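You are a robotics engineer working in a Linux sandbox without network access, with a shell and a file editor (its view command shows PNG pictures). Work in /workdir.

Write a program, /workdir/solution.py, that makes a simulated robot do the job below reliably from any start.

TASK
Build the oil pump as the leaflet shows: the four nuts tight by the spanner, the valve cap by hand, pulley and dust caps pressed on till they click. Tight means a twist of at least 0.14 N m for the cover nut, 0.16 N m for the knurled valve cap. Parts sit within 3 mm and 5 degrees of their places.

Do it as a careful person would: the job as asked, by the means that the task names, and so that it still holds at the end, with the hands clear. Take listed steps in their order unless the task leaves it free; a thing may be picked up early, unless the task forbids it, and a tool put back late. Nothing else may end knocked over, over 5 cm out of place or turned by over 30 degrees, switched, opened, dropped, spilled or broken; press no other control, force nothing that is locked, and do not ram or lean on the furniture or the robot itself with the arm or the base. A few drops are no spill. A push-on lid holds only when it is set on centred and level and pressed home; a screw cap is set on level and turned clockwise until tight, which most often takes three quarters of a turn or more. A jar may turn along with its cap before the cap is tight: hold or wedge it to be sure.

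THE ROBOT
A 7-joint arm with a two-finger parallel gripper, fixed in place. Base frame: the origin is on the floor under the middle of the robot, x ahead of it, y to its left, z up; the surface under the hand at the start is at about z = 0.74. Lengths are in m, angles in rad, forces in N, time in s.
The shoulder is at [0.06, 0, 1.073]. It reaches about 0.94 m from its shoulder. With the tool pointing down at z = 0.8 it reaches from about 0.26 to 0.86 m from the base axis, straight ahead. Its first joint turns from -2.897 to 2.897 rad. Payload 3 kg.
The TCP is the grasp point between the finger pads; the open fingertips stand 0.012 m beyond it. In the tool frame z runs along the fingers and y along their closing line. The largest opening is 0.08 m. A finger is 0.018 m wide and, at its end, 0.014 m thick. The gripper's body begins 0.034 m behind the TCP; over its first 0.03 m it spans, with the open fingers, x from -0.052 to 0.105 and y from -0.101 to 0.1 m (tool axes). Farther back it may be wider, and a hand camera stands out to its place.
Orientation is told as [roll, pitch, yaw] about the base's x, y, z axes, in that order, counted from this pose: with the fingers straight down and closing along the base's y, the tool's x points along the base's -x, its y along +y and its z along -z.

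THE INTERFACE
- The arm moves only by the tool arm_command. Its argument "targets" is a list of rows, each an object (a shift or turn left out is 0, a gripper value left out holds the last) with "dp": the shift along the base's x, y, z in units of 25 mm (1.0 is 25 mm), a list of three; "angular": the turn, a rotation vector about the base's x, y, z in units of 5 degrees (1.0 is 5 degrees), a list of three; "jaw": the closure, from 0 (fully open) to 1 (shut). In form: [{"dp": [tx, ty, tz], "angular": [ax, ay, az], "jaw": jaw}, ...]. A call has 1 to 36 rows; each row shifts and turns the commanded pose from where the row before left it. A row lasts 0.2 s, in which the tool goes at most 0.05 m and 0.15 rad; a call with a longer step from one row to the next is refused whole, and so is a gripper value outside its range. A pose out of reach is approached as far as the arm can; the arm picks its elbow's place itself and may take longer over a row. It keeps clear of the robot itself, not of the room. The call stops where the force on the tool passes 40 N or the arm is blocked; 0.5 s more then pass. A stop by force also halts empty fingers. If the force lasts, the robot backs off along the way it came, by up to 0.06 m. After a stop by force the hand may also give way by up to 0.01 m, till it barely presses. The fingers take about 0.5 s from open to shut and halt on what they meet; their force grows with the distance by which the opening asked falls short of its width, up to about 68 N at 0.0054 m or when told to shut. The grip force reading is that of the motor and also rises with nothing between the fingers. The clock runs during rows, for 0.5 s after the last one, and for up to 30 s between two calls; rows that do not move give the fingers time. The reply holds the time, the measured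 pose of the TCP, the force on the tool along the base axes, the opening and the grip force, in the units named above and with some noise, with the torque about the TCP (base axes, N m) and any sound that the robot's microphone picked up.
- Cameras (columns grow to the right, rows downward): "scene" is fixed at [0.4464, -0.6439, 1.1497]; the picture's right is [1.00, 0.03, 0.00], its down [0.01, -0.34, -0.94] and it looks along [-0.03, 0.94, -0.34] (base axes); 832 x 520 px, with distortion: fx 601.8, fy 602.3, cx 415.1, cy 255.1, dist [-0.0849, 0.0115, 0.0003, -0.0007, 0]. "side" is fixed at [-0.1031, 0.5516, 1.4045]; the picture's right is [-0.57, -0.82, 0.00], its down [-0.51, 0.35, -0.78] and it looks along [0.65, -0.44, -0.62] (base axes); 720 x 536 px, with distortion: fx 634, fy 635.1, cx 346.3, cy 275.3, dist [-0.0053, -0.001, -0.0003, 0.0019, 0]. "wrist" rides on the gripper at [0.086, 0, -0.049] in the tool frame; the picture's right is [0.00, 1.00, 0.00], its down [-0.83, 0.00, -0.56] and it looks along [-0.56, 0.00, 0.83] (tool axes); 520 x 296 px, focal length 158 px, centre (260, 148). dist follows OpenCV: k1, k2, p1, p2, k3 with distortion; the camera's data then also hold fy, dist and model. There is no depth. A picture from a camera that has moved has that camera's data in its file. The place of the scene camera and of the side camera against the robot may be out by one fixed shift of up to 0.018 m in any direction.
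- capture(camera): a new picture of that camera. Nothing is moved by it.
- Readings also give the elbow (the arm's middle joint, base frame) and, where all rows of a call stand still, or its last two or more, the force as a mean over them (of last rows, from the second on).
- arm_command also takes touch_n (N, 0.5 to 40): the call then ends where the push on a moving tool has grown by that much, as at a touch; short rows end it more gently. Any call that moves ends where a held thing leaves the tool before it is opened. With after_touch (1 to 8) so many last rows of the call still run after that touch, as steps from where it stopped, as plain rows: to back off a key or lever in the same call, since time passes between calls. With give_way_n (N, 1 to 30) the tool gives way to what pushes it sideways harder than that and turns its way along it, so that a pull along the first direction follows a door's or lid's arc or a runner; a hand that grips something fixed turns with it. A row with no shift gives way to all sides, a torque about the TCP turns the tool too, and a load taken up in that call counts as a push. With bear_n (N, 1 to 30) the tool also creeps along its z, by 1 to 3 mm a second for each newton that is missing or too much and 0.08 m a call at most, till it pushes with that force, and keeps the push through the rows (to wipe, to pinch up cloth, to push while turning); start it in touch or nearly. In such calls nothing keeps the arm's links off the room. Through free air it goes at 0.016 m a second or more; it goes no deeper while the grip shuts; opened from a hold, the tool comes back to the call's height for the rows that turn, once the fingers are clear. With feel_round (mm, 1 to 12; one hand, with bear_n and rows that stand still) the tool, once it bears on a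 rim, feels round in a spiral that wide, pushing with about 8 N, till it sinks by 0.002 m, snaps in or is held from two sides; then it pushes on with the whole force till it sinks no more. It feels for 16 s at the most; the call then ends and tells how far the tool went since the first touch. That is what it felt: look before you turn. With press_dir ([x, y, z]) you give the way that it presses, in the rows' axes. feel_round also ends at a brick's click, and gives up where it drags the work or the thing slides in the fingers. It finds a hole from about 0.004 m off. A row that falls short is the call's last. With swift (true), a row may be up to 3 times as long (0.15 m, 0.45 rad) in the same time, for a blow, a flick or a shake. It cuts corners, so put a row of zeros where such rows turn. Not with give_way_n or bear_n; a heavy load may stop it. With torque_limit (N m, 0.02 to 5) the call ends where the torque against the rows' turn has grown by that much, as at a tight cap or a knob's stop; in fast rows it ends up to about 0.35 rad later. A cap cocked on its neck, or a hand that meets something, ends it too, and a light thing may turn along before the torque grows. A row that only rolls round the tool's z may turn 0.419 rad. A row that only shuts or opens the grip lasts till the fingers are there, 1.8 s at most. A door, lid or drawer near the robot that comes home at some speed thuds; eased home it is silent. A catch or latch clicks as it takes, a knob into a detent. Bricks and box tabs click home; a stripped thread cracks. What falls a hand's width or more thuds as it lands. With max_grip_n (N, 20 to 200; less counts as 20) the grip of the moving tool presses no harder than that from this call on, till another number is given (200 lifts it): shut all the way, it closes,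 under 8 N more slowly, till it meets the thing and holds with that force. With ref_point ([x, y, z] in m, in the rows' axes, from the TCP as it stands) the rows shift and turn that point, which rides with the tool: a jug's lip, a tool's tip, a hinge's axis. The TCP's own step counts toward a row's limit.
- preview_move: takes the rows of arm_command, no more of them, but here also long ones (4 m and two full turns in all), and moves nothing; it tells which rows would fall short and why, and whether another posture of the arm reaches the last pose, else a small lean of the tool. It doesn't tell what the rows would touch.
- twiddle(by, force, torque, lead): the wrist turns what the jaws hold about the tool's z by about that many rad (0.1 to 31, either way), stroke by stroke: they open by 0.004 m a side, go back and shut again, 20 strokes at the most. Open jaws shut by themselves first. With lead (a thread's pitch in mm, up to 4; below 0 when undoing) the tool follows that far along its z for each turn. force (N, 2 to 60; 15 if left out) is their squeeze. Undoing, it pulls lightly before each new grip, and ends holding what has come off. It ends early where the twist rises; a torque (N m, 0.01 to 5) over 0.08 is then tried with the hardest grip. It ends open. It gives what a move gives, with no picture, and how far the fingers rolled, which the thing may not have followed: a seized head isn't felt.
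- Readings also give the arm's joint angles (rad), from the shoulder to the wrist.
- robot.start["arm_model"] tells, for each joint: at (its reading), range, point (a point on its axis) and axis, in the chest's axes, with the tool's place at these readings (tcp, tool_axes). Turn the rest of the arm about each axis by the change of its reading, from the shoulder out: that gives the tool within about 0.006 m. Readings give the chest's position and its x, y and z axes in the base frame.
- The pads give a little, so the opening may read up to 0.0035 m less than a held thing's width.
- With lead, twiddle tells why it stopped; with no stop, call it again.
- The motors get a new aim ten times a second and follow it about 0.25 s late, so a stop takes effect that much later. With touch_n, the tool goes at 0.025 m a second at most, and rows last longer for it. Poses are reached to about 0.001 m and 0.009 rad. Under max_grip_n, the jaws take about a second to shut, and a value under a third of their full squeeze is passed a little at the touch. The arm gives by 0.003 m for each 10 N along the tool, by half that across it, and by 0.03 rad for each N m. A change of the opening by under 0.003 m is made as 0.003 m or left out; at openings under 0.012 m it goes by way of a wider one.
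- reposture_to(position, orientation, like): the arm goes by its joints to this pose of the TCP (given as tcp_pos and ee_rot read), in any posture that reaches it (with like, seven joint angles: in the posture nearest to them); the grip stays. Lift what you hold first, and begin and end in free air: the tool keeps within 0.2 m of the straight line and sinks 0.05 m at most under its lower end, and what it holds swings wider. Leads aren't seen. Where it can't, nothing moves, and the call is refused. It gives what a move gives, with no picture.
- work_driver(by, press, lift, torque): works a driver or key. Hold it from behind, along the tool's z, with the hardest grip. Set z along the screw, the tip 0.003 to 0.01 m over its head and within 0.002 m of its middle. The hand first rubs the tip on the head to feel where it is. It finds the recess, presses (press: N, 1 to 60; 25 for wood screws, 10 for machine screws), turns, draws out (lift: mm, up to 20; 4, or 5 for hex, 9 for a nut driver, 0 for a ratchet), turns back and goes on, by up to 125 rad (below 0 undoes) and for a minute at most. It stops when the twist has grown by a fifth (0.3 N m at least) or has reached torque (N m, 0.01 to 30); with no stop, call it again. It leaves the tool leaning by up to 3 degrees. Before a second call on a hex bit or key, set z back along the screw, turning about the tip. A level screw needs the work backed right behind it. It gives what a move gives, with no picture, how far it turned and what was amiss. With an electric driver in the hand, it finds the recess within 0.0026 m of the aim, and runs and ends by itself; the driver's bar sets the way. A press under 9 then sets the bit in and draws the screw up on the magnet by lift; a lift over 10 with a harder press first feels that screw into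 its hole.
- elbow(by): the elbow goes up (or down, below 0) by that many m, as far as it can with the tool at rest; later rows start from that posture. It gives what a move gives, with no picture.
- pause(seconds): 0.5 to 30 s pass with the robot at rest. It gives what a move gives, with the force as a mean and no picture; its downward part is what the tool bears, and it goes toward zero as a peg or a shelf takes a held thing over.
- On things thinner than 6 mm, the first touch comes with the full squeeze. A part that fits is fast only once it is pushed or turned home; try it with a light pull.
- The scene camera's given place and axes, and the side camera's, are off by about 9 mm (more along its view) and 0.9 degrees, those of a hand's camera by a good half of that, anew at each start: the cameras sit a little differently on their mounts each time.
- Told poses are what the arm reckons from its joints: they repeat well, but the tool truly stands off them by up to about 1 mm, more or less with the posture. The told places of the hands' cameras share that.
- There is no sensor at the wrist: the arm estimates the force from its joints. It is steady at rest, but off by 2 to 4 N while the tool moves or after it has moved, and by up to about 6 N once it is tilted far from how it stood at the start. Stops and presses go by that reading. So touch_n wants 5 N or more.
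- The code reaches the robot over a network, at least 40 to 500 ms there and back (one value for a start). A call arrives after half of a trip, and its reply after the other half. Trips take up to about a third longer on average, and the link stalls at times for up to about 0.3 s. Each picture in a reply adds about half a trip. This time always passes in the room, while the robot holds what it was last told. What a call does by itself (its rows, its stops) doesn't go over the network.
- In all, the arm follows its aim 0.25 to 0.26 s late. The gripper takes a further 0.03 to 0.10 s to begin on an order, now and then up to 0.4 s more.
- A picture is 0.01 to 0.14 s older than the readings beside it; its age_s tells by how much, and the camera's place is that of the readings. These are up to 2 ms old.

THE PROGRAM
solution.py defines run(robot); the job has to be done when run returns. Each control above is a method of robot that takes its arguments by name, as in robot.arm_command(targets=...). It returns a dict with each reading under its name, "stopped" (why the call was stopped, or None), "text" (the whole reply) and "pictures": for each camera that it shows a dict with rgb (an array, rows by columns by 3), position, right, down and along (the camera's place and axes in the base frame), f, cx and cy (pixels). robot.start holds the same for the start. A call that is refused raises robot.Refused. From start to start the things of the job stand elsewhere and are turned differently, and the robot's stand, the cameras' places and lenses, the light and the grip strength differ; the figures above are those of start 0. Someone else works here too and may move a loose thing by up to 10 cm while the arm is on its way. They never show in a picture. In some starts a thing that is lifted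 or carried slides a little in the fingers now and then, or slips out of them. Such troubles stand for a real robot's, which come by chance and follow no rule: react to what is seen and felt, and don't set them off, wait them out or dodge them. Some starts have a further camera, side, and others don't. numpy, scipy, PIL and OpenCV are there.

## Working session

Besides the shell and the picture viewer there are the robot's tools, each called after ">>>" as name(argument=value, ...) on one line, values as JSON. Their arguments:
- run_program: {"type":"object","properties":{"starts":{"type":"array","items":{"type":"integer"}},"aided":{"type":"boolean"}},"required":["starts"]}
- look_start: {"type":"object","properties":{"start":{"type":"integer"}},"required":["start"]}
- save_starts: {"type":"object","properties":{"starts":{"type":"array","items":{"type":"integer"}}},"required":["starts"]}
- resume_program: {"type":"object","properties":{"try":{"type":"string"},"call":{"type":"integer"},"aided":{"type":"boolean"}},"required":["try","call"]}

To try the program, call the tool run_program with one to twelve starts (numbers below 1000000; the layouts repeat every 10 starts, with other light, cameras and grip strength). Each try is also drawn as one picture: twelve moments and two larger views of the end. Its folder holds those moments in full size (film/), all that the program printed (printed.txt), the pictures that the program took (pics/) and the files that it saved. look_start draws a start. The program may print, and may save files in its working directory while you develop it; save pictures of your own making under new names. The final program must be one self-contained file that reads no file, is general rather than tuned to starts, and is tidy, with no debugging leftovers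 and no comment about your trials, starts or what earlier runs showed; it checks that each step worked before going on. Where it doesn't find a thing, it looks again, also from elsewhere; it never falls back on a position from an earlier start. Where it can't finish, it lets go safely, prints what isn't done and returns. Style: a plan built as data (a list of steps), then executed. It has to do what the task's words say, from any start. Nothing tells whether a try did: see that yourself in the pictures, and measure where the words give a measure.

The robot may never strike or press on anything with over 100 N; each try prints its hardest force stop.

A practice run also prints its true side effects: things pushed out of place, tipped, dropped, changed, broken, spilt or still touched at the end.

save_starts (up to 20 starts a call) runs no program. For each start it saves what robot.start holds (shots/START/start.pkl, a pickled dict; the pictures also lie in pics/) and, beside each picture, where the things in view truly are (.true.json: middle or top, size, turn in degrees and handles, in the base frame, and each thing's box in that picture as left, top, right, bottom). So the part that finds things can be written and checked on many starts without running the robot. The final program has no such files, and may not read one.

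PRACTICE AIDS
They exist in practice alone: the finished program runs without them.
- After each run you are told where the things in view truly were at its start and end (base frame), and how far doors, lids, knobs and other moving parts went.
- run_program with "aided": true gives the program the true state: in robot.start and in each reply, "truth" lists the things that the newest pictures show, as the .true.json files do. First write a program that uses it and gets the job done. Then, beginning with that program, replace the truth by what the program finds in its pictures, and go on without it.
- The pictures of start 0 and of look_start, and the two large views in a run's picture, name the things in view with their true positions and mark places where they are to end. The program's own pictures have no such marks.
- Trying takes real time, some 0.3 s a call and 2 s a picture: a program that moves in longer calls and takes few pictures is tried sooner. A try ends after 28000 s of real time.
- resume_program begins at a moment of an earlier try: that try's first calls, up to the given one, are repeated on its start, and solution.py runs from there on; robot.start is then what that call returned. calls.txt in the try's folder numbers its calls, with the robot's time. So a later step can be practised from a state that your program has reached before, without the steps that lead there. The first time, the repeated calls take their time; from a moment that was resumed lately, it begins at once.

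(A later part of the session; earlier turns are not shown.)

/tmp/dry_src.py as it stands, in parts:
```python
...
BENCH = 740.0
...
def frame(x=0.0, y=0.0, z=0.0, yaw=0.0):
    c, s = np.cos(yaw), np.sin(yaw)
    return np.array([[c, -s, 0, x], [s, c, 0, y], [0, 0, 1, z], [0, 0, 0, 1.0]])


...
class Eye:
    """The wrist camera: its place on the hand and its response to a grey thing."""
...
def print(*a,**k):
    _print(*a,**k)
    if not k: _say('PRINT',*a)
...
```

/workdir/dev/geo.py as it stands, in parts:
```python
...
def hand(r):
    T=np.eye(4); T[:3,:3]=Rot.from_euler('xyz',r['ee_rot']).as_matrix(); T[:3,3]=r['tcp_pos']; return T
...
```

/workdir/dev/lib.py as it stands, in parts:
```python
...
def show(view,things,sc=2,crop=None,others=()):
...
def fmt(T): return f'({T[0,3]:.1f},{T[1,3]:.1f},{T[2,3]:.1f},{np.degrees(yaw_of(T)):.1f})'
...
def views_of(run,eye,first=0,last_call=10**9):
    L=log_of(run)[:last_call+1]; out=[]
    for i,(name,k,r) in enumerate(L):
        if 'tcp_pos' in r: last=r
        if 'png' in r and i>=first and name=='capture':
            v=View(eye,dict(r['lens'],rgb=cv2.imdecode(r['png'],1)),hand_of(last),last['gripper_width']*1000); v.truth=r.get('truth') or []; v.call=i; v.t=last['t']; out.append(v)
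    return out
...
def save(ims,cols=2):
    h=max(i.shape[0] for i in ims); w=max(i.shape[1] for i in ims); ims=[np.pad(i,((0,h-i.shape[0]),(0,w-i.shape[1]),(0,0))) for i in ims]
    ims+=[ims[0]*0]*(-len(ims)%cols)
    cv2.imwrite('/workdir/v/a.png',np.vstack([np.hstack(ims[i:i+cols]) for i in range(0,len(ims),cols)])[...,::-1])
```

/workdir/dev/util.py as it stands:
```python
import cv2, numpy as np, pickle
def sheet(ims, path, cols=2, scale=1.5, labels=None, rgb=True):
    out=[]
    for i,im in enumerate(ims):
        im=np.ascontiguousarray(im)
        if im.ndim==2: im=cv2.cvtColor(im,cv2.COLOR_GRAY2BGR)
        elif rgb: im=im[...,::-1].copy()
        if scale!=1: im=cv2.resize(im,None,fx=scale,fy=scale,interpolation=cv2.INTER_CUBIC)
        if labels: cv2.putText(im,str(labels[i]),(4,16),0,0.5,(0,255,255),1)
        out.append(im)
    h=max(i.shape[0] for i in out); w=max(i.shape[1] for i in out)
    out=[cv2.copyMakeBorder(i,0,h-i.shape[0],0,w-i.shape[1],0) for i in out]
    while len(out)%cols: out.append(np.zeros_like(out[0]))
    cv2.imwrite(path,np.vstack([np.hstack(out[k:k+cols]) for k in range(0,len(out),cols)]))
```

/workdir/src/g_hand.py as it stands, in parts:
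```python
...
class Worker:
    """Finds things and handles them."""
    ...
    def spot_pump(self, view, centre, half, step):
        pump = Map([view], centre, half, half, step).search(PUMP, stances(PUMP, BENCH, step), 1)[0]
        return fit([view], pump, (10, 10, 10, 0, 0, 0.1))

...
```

>>> run_program(starts=[60,61,62,63,64,65,66,67,68,69])

```text
start 60: the program ran to its end; ended at 2009 s after 1403 calls; force stops 2, the hardest at 40 N; side effects: none; picture: runs/053_start60/film.png
truly, at the start (base frame, m): bronze bush middle [0.61, 0.187, 0.749], turned 179.0 degrees; dowel pin middle [0.356, -0.103, 0.765], turned -85.0 degrees; bronze bush middle [0.646, 0.154, 0.749], turned -109.0 degrees; dowel pin middle [0.361, -0.155, 0.765], turned -85.0 degrees; shaft seal middle [0.582, -0.002, 0.745], turned -87.0 degrees; gear chamber middle [0.353, 0.446, 0.764], turned -96.0 degrees; copper gasket middle [0.452, 0.436, 0.767], turned -96.0 degrees; pump cover middle [0.557, 0.426, 0.764], turned -96.0 degrees; long-shaft gear middle [0.404, 0.104, 0.779], turned -151.0 degrees; short-shaft gear middle [0.325, 0.126, 0.763], turned 132.0 degrees; valve piston middle [0.359, 0.238, 0.748], turned -173.0 degrees; valve spring middle [0.51, -0.141, 0.765], turned -85.0 degrees; cover nut middle [0.406, -0.099, 0.759], turned -85.0 degrees; cover nut middle [0.411, -0.15, 0.759], turned -85.0 degrees; cover nut middle [0.462, 0.058, 0.755], turned 43.0 degrees; cover nut middle [0.46, -0.146, 0.759], turned -85.0 degrees
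truly, at the end (base frame, m): bronze bush middle [0.485, 0.159, 0.771], turned -150.0 degrees; dowel pin middle [0.485, 0.186, 0.789], turned -110.0 degrees; bronze bush middle [0.485, 0.129, 0.771], turned -49.0 degrees; dowel pin middle [0.485, 0.102, 0.789], turned -105.0 degrees; shaft seal middle [0.485, 0.159, 0.823], turned -43.0 degrees; gear chamber middle [0.485, 0.144, 0.79], turned -90.0 degrees; copper gasket middle [0.485, 0.144, 0.801], turned -90.0 degrees; pump cover middle [0.485, 0.144, 0.812], turned -90.0 degrees; long-shaft gear middle [0.485, 0.159, 0.806], turned -150.0 degrees; short-shaft gear middle [0.485, 0.129, 0.79], turned 75.0 degrees; valve piston middle [0.485, 0.062, 0.768], turned 157.0 degrees; valve spring middle [0.485, 0.062, 0.787], turned -54.0 degrees; cover nut middle [0.466, 0.186, 0.819], turned 21.0 degrees; cover nut middle [0.466, 0.102, 0.819], turned -86.0 degrees; cover nut middle [0.504, 0.102, 0.819], turned 57.0 degrees; cover nut middle [0.504, 0.186, 0.819], turned -58.0 degrees
the pump is built

start 61: the program ran to its end; ended at 4463 s after 2329 calls; force stops 0; side effects: none; picture: runs/053_start61/film.png
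truly, at the start (base frame, m): bronze bush middle [0.559, 0.029, 0.749], turned 125.0 degrees; dowel pin middle [0.331, -0.173, 0.765], turned -131.0 degrees; bronze bush middle [0.706, -0.175, 0.749], turned 93.0 degrees; dowel pin middle [0.296, -0.212, 0.765], turned -131.0 degrees; shaft seal middle [0.541, -0.165, 0.755], turned -139.0 degrees; gear chamber middle [0.748, 0.157, 0.764], turned -138.0 degrees; copper gasket middle [0.815, 0.082, 0.767], turned -138.0 degrees; pump cover middle [0.885, 0.004, 0.764], turned -138.0 degrees; long-shaft gear middle [0.468, -0.035, 0.779], turned 45.0 degrees; short-shaft gear middle [0.681, -0.243, 0.763], turned -40.0 degrees; valve piston middle [0.496, -0.088, 0.748], turned -50.0 degrees; valve spring middle [0.469, -0.105, 0.751], turned -87.0 degrees; cover nut middle [0.416, -0.071, 0.745], turned 152.0 degrees; cover nut middle [0.334, -0.245, 0.759], turned -131.0 degrees; cover nut middle [0.406, -0.239, 0.759], turned -131.0 degrees; cover nut middle [0.371, -0.278, 0.759], turned -131.0 degrees
truly, at the end (base frame, m): bronze bush middle [0.611, -0.146, 0.771], turned 111.0 degrees; dowel pin middle [0.652, -0.105, 0.789], turned 168.0 degrees; bronze bush middle [0.633, -0.124, 0.771], turned 22.0 degrees; dowel pin middle [0.592, -0.164, 0.789], turned -177.0 degrees; shaft seal middle [0.633, -0.124, 0.823], turned -94.0 degrees; gear chamber middle [0.622, -0.134, 0.79], turned -135.0 degrees; copper gasket middle [0.622, -0.134, 0.801], turned -135.0 degrees; pump cover middle [0.622, -0.135, 0.812], turned -135.0 degrees; long-shaft gear middle [0.633, -0.124, 0.806], turned 29.0 degrees; short-shaft gear middle [0.612, -0.145, 0.79], turned -15.0 degrees; valve piston middle [0.564, -0.193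, 0.768], turned -35.0 degrees; valve spring middle [0.563, -0.193, 0.787], turned -85.0 degrees; cover nut middle [0.605, -0.178, 0.819], turned 105.0 degrees; cover nut middle [0.578, -0.151, 0.819], turned -172.0 degrees; cover nut middle [0.638, -0.092, 0.819], turned -88.0 degrees; cover nut middle [0.665, -0.119, 0.819], turned -161.0 degrees
look round: the pump is not to be seen
look round: the pump is not to be seen
tighten a nut: the nut does not come tight
the pump is built

start 62: the program ran to its end; ended at 2135 s after 1472 calls; force stops 0; side effects: none; picture: runs/053_start62/film.png
truly, at the start (base frame, m): bronze bush middle [0.623, 0.42, 0.763], turned -89.0 degrees; dowel pin middle [0.358, 0.016, 0.765], turned -88.0 degrees; bronze bush middle [0.415, 0.245, 0.749], turned 75.0 degrees; dowel pin middle [0.36, -0.036, 0.765], turned -88.0 degrees; shaft seal middle [0.418, 0.089, 0.745], turned 160.0 degrees; gear chamber middle [0.399, 0.505, 0.764], turned -89.0 degrees; copper gasket middle [0.499, 0.506, 0.767], turned -89.0 degrees; pump cover middle [0.604, 0.507, 0.764], turned -89.0 degrees; long-shaft gear middle [0.594, 0.231, 0.779], turned 73.0 degrees; short-shaft gear middle [0.338, 0.225, 0.763], turned 140.0 degrees; valve piston middle [0.705, 0.212, 0.748], turned 122.0 degrees; valve spring middle [0.357, 0.11, 0.751], turned -161.0 degrees; cover nut middle [0.396, 0.161, 0.745], turned 112.0 degrees; cover nut middle [0.41, -0.034, 0.759], turned -88.0 degrees; cover nut middle [0.535, 0.138, 0.755], turned -107.0 degrees; cover nut middle [0.46, -0.032, 0.759], turned -88.0 degrees
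truly, at the end (base frame, m): bronze bush middle [0.535, 0.229, 0.771], turned -74.0 degrees; dowel pin middle [0.535, 0.286, 0.789], turned -125.0 degrees; bronze bush middle [0.535, 0.259, 0.771], turned 75.0 degrees; dowel pin middle [0.535, 0.202, 0.789], turned -134.0 degrees; shaft seal middle [0.535, 0.259, 0.823], turned 175.0 degrees; gear chamber middle [0.535, 0.244, 0.79], turned -91.0 degrees; copper gasket middle [0.535, 0.245, 0.801], turned -91.0 degrees; pump cover middle [0.535, 0.245, 0.812], turned -90.0 degrees; long-shaft gear middle [0.535, 0.259, 0.806], turned 121.0 degrees; short-shaft gear middle [0.535, 0.229, 0.79], turned 135.0 degrees; valve piston middle [0.535, 0.162, 0.768], turned 136.0 degrees; valve spring middle [0.535, 0.162, 0.787], turned -159.0 degrees; cover nut middle [0.554, 0.202, 0.819], turned 71.0 degrees; cover nut middle [0.516, 0.202, 0.819], turned -153.0 degrees; cover nut middle [0.516, 0.286, 0.819], turned -90.0 degrees; cover nut middle [0.554, 0.286, 0.819], turned -121.0 degrees
set in the long gear: the long gear does not go in
the pump is built

start 63: the program ran to its end; ended at 2407 s after 1340 calls; force stops 0; side effects: none; picture: runs/053_start63/film.png
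truly, at the start (base frame, m): bronze bush middle [0.724, 0.442, 0.763], turned -91.0 degrees; dowel pin middle [0.463, 0.045, 0.765], turned -92.0 degrees; bronze bush middle [0.496, 0.221, 0.749], turned 92.0 degrees; dowel pin middle [0.461, -0.007, 0.765], turned -92.0 degrees; shaft seal middle [0.687, 0.284, 0.745], turned 22.0 degrees; gear chamber middle [0.503, 0.533, 0.764], turned -91.0 degrees; copper gasket middle [0.603, 0.531, 0.767], turned -91.0 degrees; pump cover middle [0.708, 0.529, 0.764], turned -91.0 degrees; long-shaft gear middle [0.506, 0.272, 0.779], turned -73.0 degrees; short-shaft gear middle [0.395, 0.182, 0.763], turned -58.0 degrees; valve piston middle [0.441, 0.268, 0.748], turned -139.0 degrees; valve spring middle [0.773, -0.024, 0.751], turned 66.0 degrees; cover nut middle [0.444, 0.233, 0.745], turned 113.0 degrees; cover nut middle [0.511, -0.01, 0.759], turned -92.0 degrees; cover nut middle [0.563, 0.04, 0.759], turned -92.0 degrees; cover nut middle [0.561, -0.012, 0.759], turned -92.0 degrees
truly, at the end (base frame, m): bronze bush middle [0.585, 0.229, 0.771], turned -76.0 degrees; dowel pin middle [0.585, 0.286, 0.789], turned -128.0 degrees; bronze bush middle [0.585, 0.259, 0.771], turned 154.0 degrees; dowel pin middle [0.585, 0.202, 0.789], turned -136.0 degrees; shaft seal middle [0.586, 0.259, 0.823], turned -67.0 degrees; gear chamber middle [0.585, 0.244, 0.79], turned -90.0 degrees; copper gasket middle [0.585, 0.244, 0.801], turned -90.0 degrees; pump cover middle [0.585, 0.244, 0.812], turned -91.0 degrees; long-shaft gear middle [0.585, 0.259, 0.806], turned -76.0 degrees; short-shaft gear middle [0.585, 0.229, 0.79], turned -59.0 degrees; valve piston middle [0.585, 0.162, 0.768], turned -151.0 degrees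; valve spring middle [0.585, 0.162, 0.787], turned 127.0 degrees; cover nut middle [0.604, 0.202, 0.819], turned 93.0 degrees; cover nut middle [0.566, 0.202, 0.819], turned -141.0 degrees; cover nut middle [0.566, 0.286, 0.819], turned -22.0 degrees; cover nut middle [0.604, 0.286, 0.819], turned -117.0 degrees
the pump is built

start 64: the program ran to its end; ended at 3164 s after 2017 calls; force stops 0; side effects: none; picture: runs/053_start64/film.png
truly, at the start (base frame, m): bronze bush middle [0.255, 0.436, 0.749], turned -83.0 degrees; dowel pin middle [0.332, 0.33, 0.765], turned -53.0 degrees; bronze bush middle [0.108, 0.412, 0.749], turned 50.0 degrees; dowel pin middle [0.363, 0.288, 0.765], turned -53.0 degrees; shaft seal middle [0.371, 0.545, 0.745], turned -152.0 degrees; gear chamber middle [-0.046, 0.66, 0.764], turned -49.0 degrees; copper gasket middle [0.03, 0.725, 0.767], turned -49.0 degrees; pump cover middle [0.11, 0.793, 0.764], turned -49.0 degrees; long-shaft gear middle [0.171, 0.45, 0.779], turned 105.0 degrees; short-shaft gear middle [0.079, 0.622, 0.767], turned -49.0 degrees; valve piston middle [0.292, 0.634, 0.748], turned 5.0 degrees; valve spring middle [0.403, 0.629, 0.751], turned 117.0 degrees; cover nut middle [0.176, 0.38, 0.745], turned -99.0 degrees; cover nut middle [0.403, 0.318, 0.759], turned -53.0 degrees; cover nut middle [0.412, 0.39, 0.759], turned -53.0 degrees; cover nut middle [0.443, 0.348, 0.759], turned -53.0 degrees
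truly, at the end (base frame, m): bronze bush middle [0.266, 0.561, 0.771], turned 6.0 degrees; dowel pin middle [0.247, 0.581, 0.789], turned -99.0 degrees; bronze bush middle [0.287, 0.54, 0.771], turned 20.0 degrees; dowel pin middle [0.306, 0.521, 0.789], turned -98.0 degrees; shaft seal middle [0.266, 0.561, 0.823], turned 105.0 degrees; gear chamber middle [0.277, 0.551, 0.79], turned -45.0 degrees; copper gasket middle [0.277, 0.551, 0.801], turned -45.0 degrees; pump cover middle [0.276, 0.551, 0.812], turned -45.0 degrees; long-shaft gear middle [0.266, 0.561, 0.806], turned 105.0 degrees; short-shaft gear middle [0.287, 0.54, 0.79], turned -60.0 degrees; valve piston middle [0.335, 0.493, 0.768], turned -108.0 degrees; valve spring middle [0.334, 0.493, 0.787], turned 149.0 degrees; cover nut middle [0.32, 0.535, 0.819], turned -114.0 degrees; cover nut middle [0.293, 0.508, 0.819], turned -99.0 degrees; cover nut middle [0.233, 0.567, 0.819], turned 7.0 degrees; cover nut middle [0.26, 0.594, 0.819], turned -73.0 degrees
tighten a nut: the nut does not come tight
the pump is built

start 65: the program ran to its end; ended at 2152 s after 1455 calls; force stops 0; side effects: none; picture: runs/053_start65/film.png
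truly, at the start (base frame, m): bronze bush middle [0.152, 0.77, 0.763], turned -48.0 degrees; dowel pin middle [0.317, 0.336, 0.765], turned -37.0 degrees; bronze bush middle [0.162, 0.572, 0.759], turned -88.0 degrees; dowel pin middle [0.358, 0.304, 0.765], turned -37.0 degrees; shaft seal middle [0.361, 0.678, 0.745], turned 26.0 degrees; gear chamber middle [-0.072, 0.687, 0.764], turned -48.0 degrees; copper gasket middle [0.003, 0.754, 0.767], turned -48.0 degrees; pump cover middle [0.081, 0.823, 0.764], turned -48.0 degrees; long-shaft gear middle [0.307, 0.621, 0.779], turned 53.0 degrees; short-shaft gear middle [0.16, 0.449, 0.763], turned -35.0 degrees; valve piston middle [0.19, 0.399, 0.748], turned 79.0 degrees; valve spring middle [0.086, 0.5, 0.751], turned 56.0 degrees; cover nut middle [0.347, 0.375, 0.759], turned -37.0 degrees; cover nut middle [0.388, 0.344, 0.759], turned -37.0 degrees; cover nut middle [0.277, 0.512, 0.755], turned -53.0 degrees; cover nut middle [0.418, 0.384, 0.759], turned -37.0 degrees
truly, at the end (base frame, m): bronze bush middle [0.252, 0.575, 0.771], turned -49.0 degrees; dowel pin middle [0.212, 0.616, 0.789], turned -96.0 degrees; bronze bush middle [0.231, 0.597, 0.771], turned -120.0 degrees; dowel pin middle [0.271, 0.556, 0.789], turned -85.0 degrees; shaft seal middle [0.231, 0.597, 0.823], turned 41.0 degrees; gear chamber middle [0.242, 0.586, 0.79], turned -45.0 degrees; copper gasket middle [0.242, 0.586, 0.801], turned -45.0 degrees; pump cover middle [0.241, 0.587, 0.812], turned -45.0 degrees; long-shaft gear middle [0.231, 0.597, 0.806], turned 60.0 degrees; short-shaft gear middle [0.252, 0.576, 0.79], turned -45.0 degrees; valve piston middle [0.299, 0.528, 0.768], turned 75.0 degrees; valve spring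 middle [0.3, 0.528, 0.787], turned 30.0 degrees; cover nut middle [0.198, 0.602, 0.819], turned 2.0 degrees; cover nut middle [0.258, 0.543, 0.819], turned -103.0 degrees; cover nut middle [0.284, 0.57, 0.819], turned -51.0 degrees; cover nut middle [0.225, 0.629, 0.819], turned -73.0 degrees
set in the shaft seal: the seal is not in its place
the pump is built

start 66: the program ran to its end; ended at 518 s after 232 calls; force stops 0; side effects: none; picture: runs/053_start66/film.png
truly, at the start (base frame, m): bronze bush middle [0.466, 0.557, 0.749], turned 88.0 degrees; dowel pin middle [0.435, 0.31, 0.765], turned -53.0 degrees; bronze bush middle [0.278, 0.429, 0.749], turned 39.0 degrees; dowel pin middle [0.467, 0.268, 0.765], turned -53.0 degrees; shaft seal middle [0.474, 0.436, 0.751], turned -117.0 degrees; gear chamber middle [0.088, 0.601, 0.764], turned -39.0 degrees; copper gasket middle [0.15, 0.679, 0.767], turned -39.0 degrees; pump cover middle [0.216, 0.76, 0.764], turned -39.0 degrees; long-shaft gear middle [0.219, 0.403, 0.779], turned -172.0 degrees; short-shaft gear middle [0.297, 0.324, 0.763], turned 134.0 degrees; valve piston middle [0.504, 0.492, 0.748], turned -94.0 degrees; valve spring middle [0.332, 0.553, 0.761], turned -137.0 degrees; cover nut middle [0.264, 0.363, 0.745], turned -119.0 degrees; cover nut middle [0.507, 0.298, 0.759], turned -53.0 degrees; cover nut middle [0.429, 0.429, 0.755], turned 150.0 degrees; cover nut middle [0.547, 0.328, 0.759], turned -53.0 degrees
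truly, at the end (base frame, m): bronze bush middle [0.466, 0.557, 0.749], turned 88.0 degrees; dowel pin middle [0.435, 0.31, 0.765], turned -53.0 degrees; bronze bush middle [0.278, 0.429, 0.749], turned 39.0 degrees; dowel pin middle [0.467, 0.268, 0.765], turned -53.0 degrees; shaft seal middle [0.474, 0.436, 0.751], turned -117.0 degrees; gear chamber middle [0.088, 0.601, 0.764], turned -39.0 degrees; copper gasket middle [0.15, 0.679, 0.767], turned -39.0 degrees; pump cover middle [0.216, 0.76, 0.764], turned -39.0 degrees; long-shaft gear middle [0.219, 0.403, 0.779], turned -172.0 degrees; short-shaft gear middle [0.297, 0.324, 0.763], turned 134.0 degrees; valve piston middle [0.504, 0.492, 0.748], turned -94.0 degrees; valve spring middle [0.332, 0.553, 0.761], turned -137.0 degrees; cover nut middle [0.264, 0.363, 0.745], turned -119.0 degrees; cover nut middle [0.507, 0.298, 0.759], turned -53.0 degrees; cover nut middle [0.429, 0.429, 0.755], turned 150.0 degrees; cover nut middle [0.547, 0.328, 0.759], turned -53.0 degrees
look round: the pump is not to be seen
look round: the pump is not to be seen
look round: the pump is not to be seen
look round: the pump is not to be seen
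look round: the pump is not to be seen
look round: the pump is not to be seen
look round: the pump is not to be seen
look round: the pump is not to be seen
not done: look round, move parts out of the corners of the pump, set in a bush, set in a bush, set in a dowel, set in a dowel, set on the chamber, set in the long gear, set in the short gear, lay on the gasket, set on the cover, run down a nut, run down a nut, run down a nut, run down a nut, take the spanner, tighten a nut, tighten a nut, tighten a nut, tighten a nut, put the spanner back, set in the piston, set in the spring, screw on the valve cap, set in the shaft seal, press the seal home, press on the pulley, press on a dust cap, press on a dust cap

start 67: the program ran to its end; ended at 4637 s after 3198 calls; force stops 0; side effects: none; picture: runs/053_start67/film.png
truly, at the start (base frame, m): bronze bush middle [0.27, 0.743, 0.763], turned -43.0 degrees; dowel pin middle [0.397, 0.235, 0.765], turned -32.0 degrees; bronze bush middle [0.243, 0.513, 0.759], turned -160.0 degrees; dowel pin middle [0.441, 0.207, 0.765], turned -32.0 degrees; shaft seal middle [0.257, 0.335, 0.745], turned -35.0 degrees; gear chamber middle [0.163, 0.424, 0.75], turned 17.0 degrees; copper gasket middle [0.123, 0.712, 0.767], turned -43.0 degrees; pump cover middle [0.194, 0.789, 0.764], turned -43.0 degrees; long-shaft gear middle [0.132, 0.561, 0.783], turned -43.0 degrees; short-shaft gear middle [0.31, 0.378, 0.763], turned 168.0 degrees; valve piston middle [0.483, 0.588, 0.748], turned 61.0 degrees; valve spring middle [0.378, 0.594, 0.751], turned -134.0 degrees; cover nut middle [0.423, 0.277, 0.759], turned -32.0 degrees; cover nut middle [0.467, 0.25, 0.759], turned -32.0 degrees; cover nut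 middle [0.363, 0.416, 0.755], turned 29.0 degrees; cover nut middle [0.494, 0.292, 0.759], turned -32.0 degrees
truly, at the end (base frame, m): bronze bush middle [0.323, 0.505, 0.771], turned -32.0 degrees; dowel pin middle [0.282, 0.545, 0.789], turned -51.0 degrees; bronze bush middle [0.301, 0.526, 0.771], turned -113.0 degrees; dowel pin middle [0.341, 0.486, 0.789], turned -45.0 degrees; shaft seal middle [0.301, 0.526, 0.823], turned -20.0 degrees; gear chamber middle [0.312, 0.515, 0.79], turned -45.0 degrees; copper gasket middle [0.312, 0.516, 0.801], turned -45.0 degrees; pump cover middle [0.311, 0.516, 0.812], turned -46.0 degrees; long-shaft gear middle [0.301, 0.526, 0.806], turned -58.0 degrees; short-shaft gear middle [0.322, 0.505, 0.79], turned -164.0 degrees; valve piston middle [0.37, 0.457, 0.768], turned 15.0 degrees; valve spring middle [0.369, 0.457, 0.787], turned 118.0 degrees; cover nut middle [0.269, 0.532, 0.819], turned 64.0 degrees; cover nut middle [0.328, 0.472, 0.819], turned -52.0 degrees; cover nut middle [0.355, 0.499, 0.819], turned 57.0 degrees; cover nut middle [0.296, 0.559, 0.819], turned -18.0 degrees
set in a bush: the part has slipped out of the fingers
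set in a bush: the bush is not where it was
the bush has left its place
set in the short gear: the part has slipped out of the fingers
tighten a nut: the part has slipped out of the fingers
tighten a nut: the fingers have no room at the spanner
tighten a nut: the fingers have no room at the spanner
tighten a nut: the part has slipped out of the fingers
tighten a nut: the part has slipped out of the fingers
set in the piston: the part has slipped out of the fingers
screw on the valve cap: the part has slipped out of the fingers
screw on the valve cap: the part has slipped out of the fingers
the pump is built

start 68: the program ran to its end; ended at 2243 s after 1582 calls; force stops 0; side effects: none; picture: runs/053_start68/film.png
truly, at the start (base frame, m): bronze bush middle [-0.001, 0.44, 0.749], turned 105.0 degrees; dowel pin middle [0.304, 0.306, 0.765], turned -46.0 degrees; bronze bush middle [0.308, 0.495, 0.759], turned 64.0 degrees; dowel pin middle [0.34, 0.269, 0.765], turned -46.0 degrees; shaft seal middle [0.21, 0.357, 0.745], turned 126.0 degrees; gear chamber middle [-0.052, 0.65, 0.764], turned -43.0 degrees; copper gasket middle [0.016, 0.723, 0.767], turned -43.0 degrees; pump cover middle [0.088, 0.799, 0.764], turned -43.0 degrees; long-shaft gear middle [0.185, 0.457, 0.779], turned -79.0 degrees; short-shaft gear middle [0.275, 0.59, 0.763], turned 28.0 degrees; valve piston middle [0.13, 0.387, 0.748], turned -134.0 degrees; valve spring middle [0.313, 0.621, 0.751], turned -31.0 degrees; cover nut middle [0.154, 0.354, 0.745], turned -91.0 degrees; cover nut middle [0.377, 0.303, 0.759], turned -46.0 degrees; cover nut middle [0.248, 0.447, 0.755], turned -85.0 degrees; cover nut middle [0.413, 0.338, 0.759], turned -46.0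 degrees
truly, at the end (base frame, m): bronze bush middle [0.252, 0.505, 0.771], turned 90.0 degrees; dowel pin middle [0.212, 0.545, 0.789], turned -91.0 degrees; dowel pin middle [0.271, 0.486, 0.789], turned -92.0 degrees; shaft seal middle [0.231, 0.526, 0.823], turned 138.0 degrees; gear chamber middle [0.242, 0.515, 0.79], turned -45.0 degrees; copper gasket middle [0.242, 0.515, 0.801], turned -45.0 degrees; pump cover middle [0.241, 0.515, 0.812], turned -45.0 degrees; long-shaft gear middle [0.231, 0.526, 0.806], turned -74.0 degrees; short-shaft gear middle [0.252, 0.505, 0.79], turned -60.0 degrees; valve piston middle [0.299, 0.457, 0.768], turned -147.0 degrees; valve spring middle [0.299, 0.458, 0.787], turned -88.0 degrees; cover nut middle [0.198, 0.532, 0.819], turned -54.0 degrees; cover nut middle [0.257, 0.472, 0.819], turned -113.0 degrees; cover nut middle [0.284, 0.499, 0.819], turned -102.0 degrees; cover nut middle [0.225, 0.559, 0.819], turned -66.0 degrees; knurled valve cap middle [0.299, 0.457, 0.795], turned 31.0 degrees
lay on the gasket: the part has slipped out of the fingers
press on a dust cap: the part has slipped out of the fingers
the pump is built

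start 69: the program ran to its end; ended at 2025 s after 1365 calls; force stops 0; side effects: none; picture: runs/053_start69/film.png
truly, at the start (base frame, m): bronze bush middle [0.687, 0.3, 0.749], turned 175.0 degrees; dowel pin middle [0.406, 0.088, 0.765], turned -91.0 degrees; bronze bush middle [0.389, 0.233, 0.749], turned -171.0 degrees; dowel pin middle [0.405, 0.036, 0.765], turned -91.0 degrees; shaft seal middle [0.665, 0.148, 0.745], turned -20.0 degrees; gear chamber middle [0.415, 0.583, 0.764], turned -90.0 degrees; copper gasket middle [0.515, 0.583, 0.767], turned -90.0 degrees; pump cover middle [0.62, 0.583, 0.764], turned -90.0 degrees; long-shaft gear middle [0.414, 0.373, 0.779], turned 52.0 degrees; short-shaft gear middle [0.639, 0.333, 0.763], turned 90.0 degrees; valve piston middle [0.602, 0.258, 0.748], turned -141.0 degrees; valve spring middle [0.629, 0.193, 0.751], turned -175.0 degrees; cover nut middle [0.456, 0.087, 0.759], turned -91.0 degrees; cover nut middle [0.455, 0.035, 0.759], turned -91.0 degrees; cover nut middle [0.51, 0.218, 0.755], turned -34.0 degrees; cover nut middle [0.505, 0.034, 0.759], turned -91.0 degrees
truly, at the end (base frame, m): bronze bush middle [0.535, 0.309, 0.771], turned -108.0 degrees; dowel pin middle [0.535, 0.336, 0.789], turned -158.0 degrees; bronze bush middle [0.535, 0.279, 0.771], turned -156.0 degrees; dowel pin middle [0.535, 0.252, 0.789], turned -136.0 degrees; shaft seal middle [0.535, 0.309, 0.823], turned 10.0 degrees; gear chamber middle [0.535, 0.295, 0.79], turned -90.0 degrees; copper gasket middle [0.535, 0.295, 0.801], turned -90.0 degrees; pump cover middle [0.535, 0.294, 0.812], turned -91.0 degrees; long-shaft gear middle [0.535, 0.309, 0.806], turned 32.0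 degrees; short-shaft gear middle [0.535, 0.279, 0.79], turned 44.0 degrees; valve piston middle [0.535, 0.212, 0.768], turned 115.0 degrees; valve spring middle [0.535, 0.212, 0.787], turned -116.0 degrees; cover nut middle [0.516, 0.336, 0.819], turned -34.0 degrees; cover nut middle [0.516, 0.252, 0.819], turned -136.0 degrees; cover nut middle [0.554, 0.252, 0.819], turned -105.0 degrees; cover nut middle [0.554, 0.336, 0.819], turned -124.0 degrees
the pump is built
```

```bash
cd /workdir && cat > dev/t58.py <<'EOF'
from lib import *
ims=[]
for run in sys.argv[1:]:
    V=views_of('runs/'+run,Eye(),0,32); w=Worker.__new__(Worker)
    for v in V:
        hi=v.hand[2,3]>BENCH+250
        if hi: p=w.spot_pump(v,v.hand@frame(70),300,3.0)
        else: p=w.spot_pump(v,p.pose,40,1.5)
        print(run,v.call,hi,fmt(p.pose),round(p.score,2),v.picture.mean((0,1)))
        if not hi or p.score>.35: ims.append(show(v,[p],1 if hi else 2)[:296*2,200*(not hi):200*(not hi)+640])
save(ims[:6],3)
EOF
python3 dev/t58.py 053_start66 053_start61
```

```text
053_start66 2 True (426.1,430.9,740.3,-139.4) 0.08 [103.78  97.62  82.12]
053_start66 4 True (380.1,511.6,749.2,-45.7) 0.51 [111.59 103.9   88.45]
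053_start66 6 False (380.5,514.8,742.1,-47.8) 0.22 [94.7  88.78 71.74]
053_start66 8 True (681.9,50.5,750.6,-44.5) 0.09 [88.1  80.07 66.71]
053_start66 10 True (338.2,452.8,747.0,141.5) 0.14 [114.42 106.26  93.82]
053_start66 12 True (289.6,-563.1,751.2,-138.4) 0.03 [105.95  95.2   83.13]
053_start66 14 True (219.0,-596.6,740.9,37.8) 0.04 [114.83 102.41  91.2 ]
053_start66 16 True (389.4,425.0,739.7,136.2) 0.13 [103.7   97.64  82.05]
053_start66 18 True (379.0,511.0,750.2,-45.1) 0.66 [122.39 114.66  95.33]
053_start66 20 False (379.9,515.5,742.9,-47.4) 0.32 [97.29 90.86 73.33]
053_start66 22 True (681.6,53.6,745.7,-43.9) 0.11 [93.68 86.1  72.59]
053_start66 24 True (316.3,527.1,738.6,75.5) 0.07 [110.63 103.85  92.63]
053_start66 26 True (365.9,-659.6,740.8,37.6) 0.03 [101.75  91.25  79.54]
053_start66 28 True (218.5,-663.9,743.0,53.7) 0.04 [111.78  99.76  88.95]
053_start66 31 True (418.6,436.0,741.1,-145.4) 0.11 [107.43 101.1   85.15]
053_start61 2 True (576.3,-67.2,753.7,43.6) 0.15 [97.94 97.63 93.1 ]
053_start61 4 True (518.7,210.4,739.3,-134.6) 0.04 [109.92 106.13 101.2 ]
053_start61 6 True (618.0,-132.2,748.3,-135.1) 0.72 [106.47 105.16  95.21]
053_start61 8 False (622.6,-132.0,741.3,-136.9) 0.38 [87.41 88.75 78.1 ]
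053_start61 10 True (273.6,331.1,738.3,23.2) 0.01 [103.66  98.67  95.94]
053_start61 12 True (155.9,-440.9,744.3,-130.9) 0.16 [96.62 96.98 85.63]
053_start61 14 True (65.5,-611.1,744.3,51.9) 0.15 [92.   89.55 79.52]
053_start61 16 True (634.4,-69.4,732.6,-47.7) 0.07 [95.94 95.48 91.63]
053_start61 18 True (534.7,344.3,740.5,-34.4) 0.02 [105.64 101.71  98.06]
053_start61 20 True (617.8,-132.9,749.1,-135.0) 0.95 [96.61 97.27 88.22]
053_start61 22 False (622.4,-130.9,741.4,-137.9) 0.43 [91.31 92.71 81.62]
053_start61 24 True (7.7,689.4,735.9,94.8) 0.03 [104.17  99.23  96.75]
053_start61 26 True (537.4,-152.2,740.7,49.7) 0.25 [98.18 97.34 87.56]
053_start61 28 True (161.6,-437.7,734.3,-135.0) 0.12 [92.83 91.62 82.1 ]
053_start61 31 True (571.5,-79.5,746.0,44.0) 0.09 [105.01 104.72  99.92]
```

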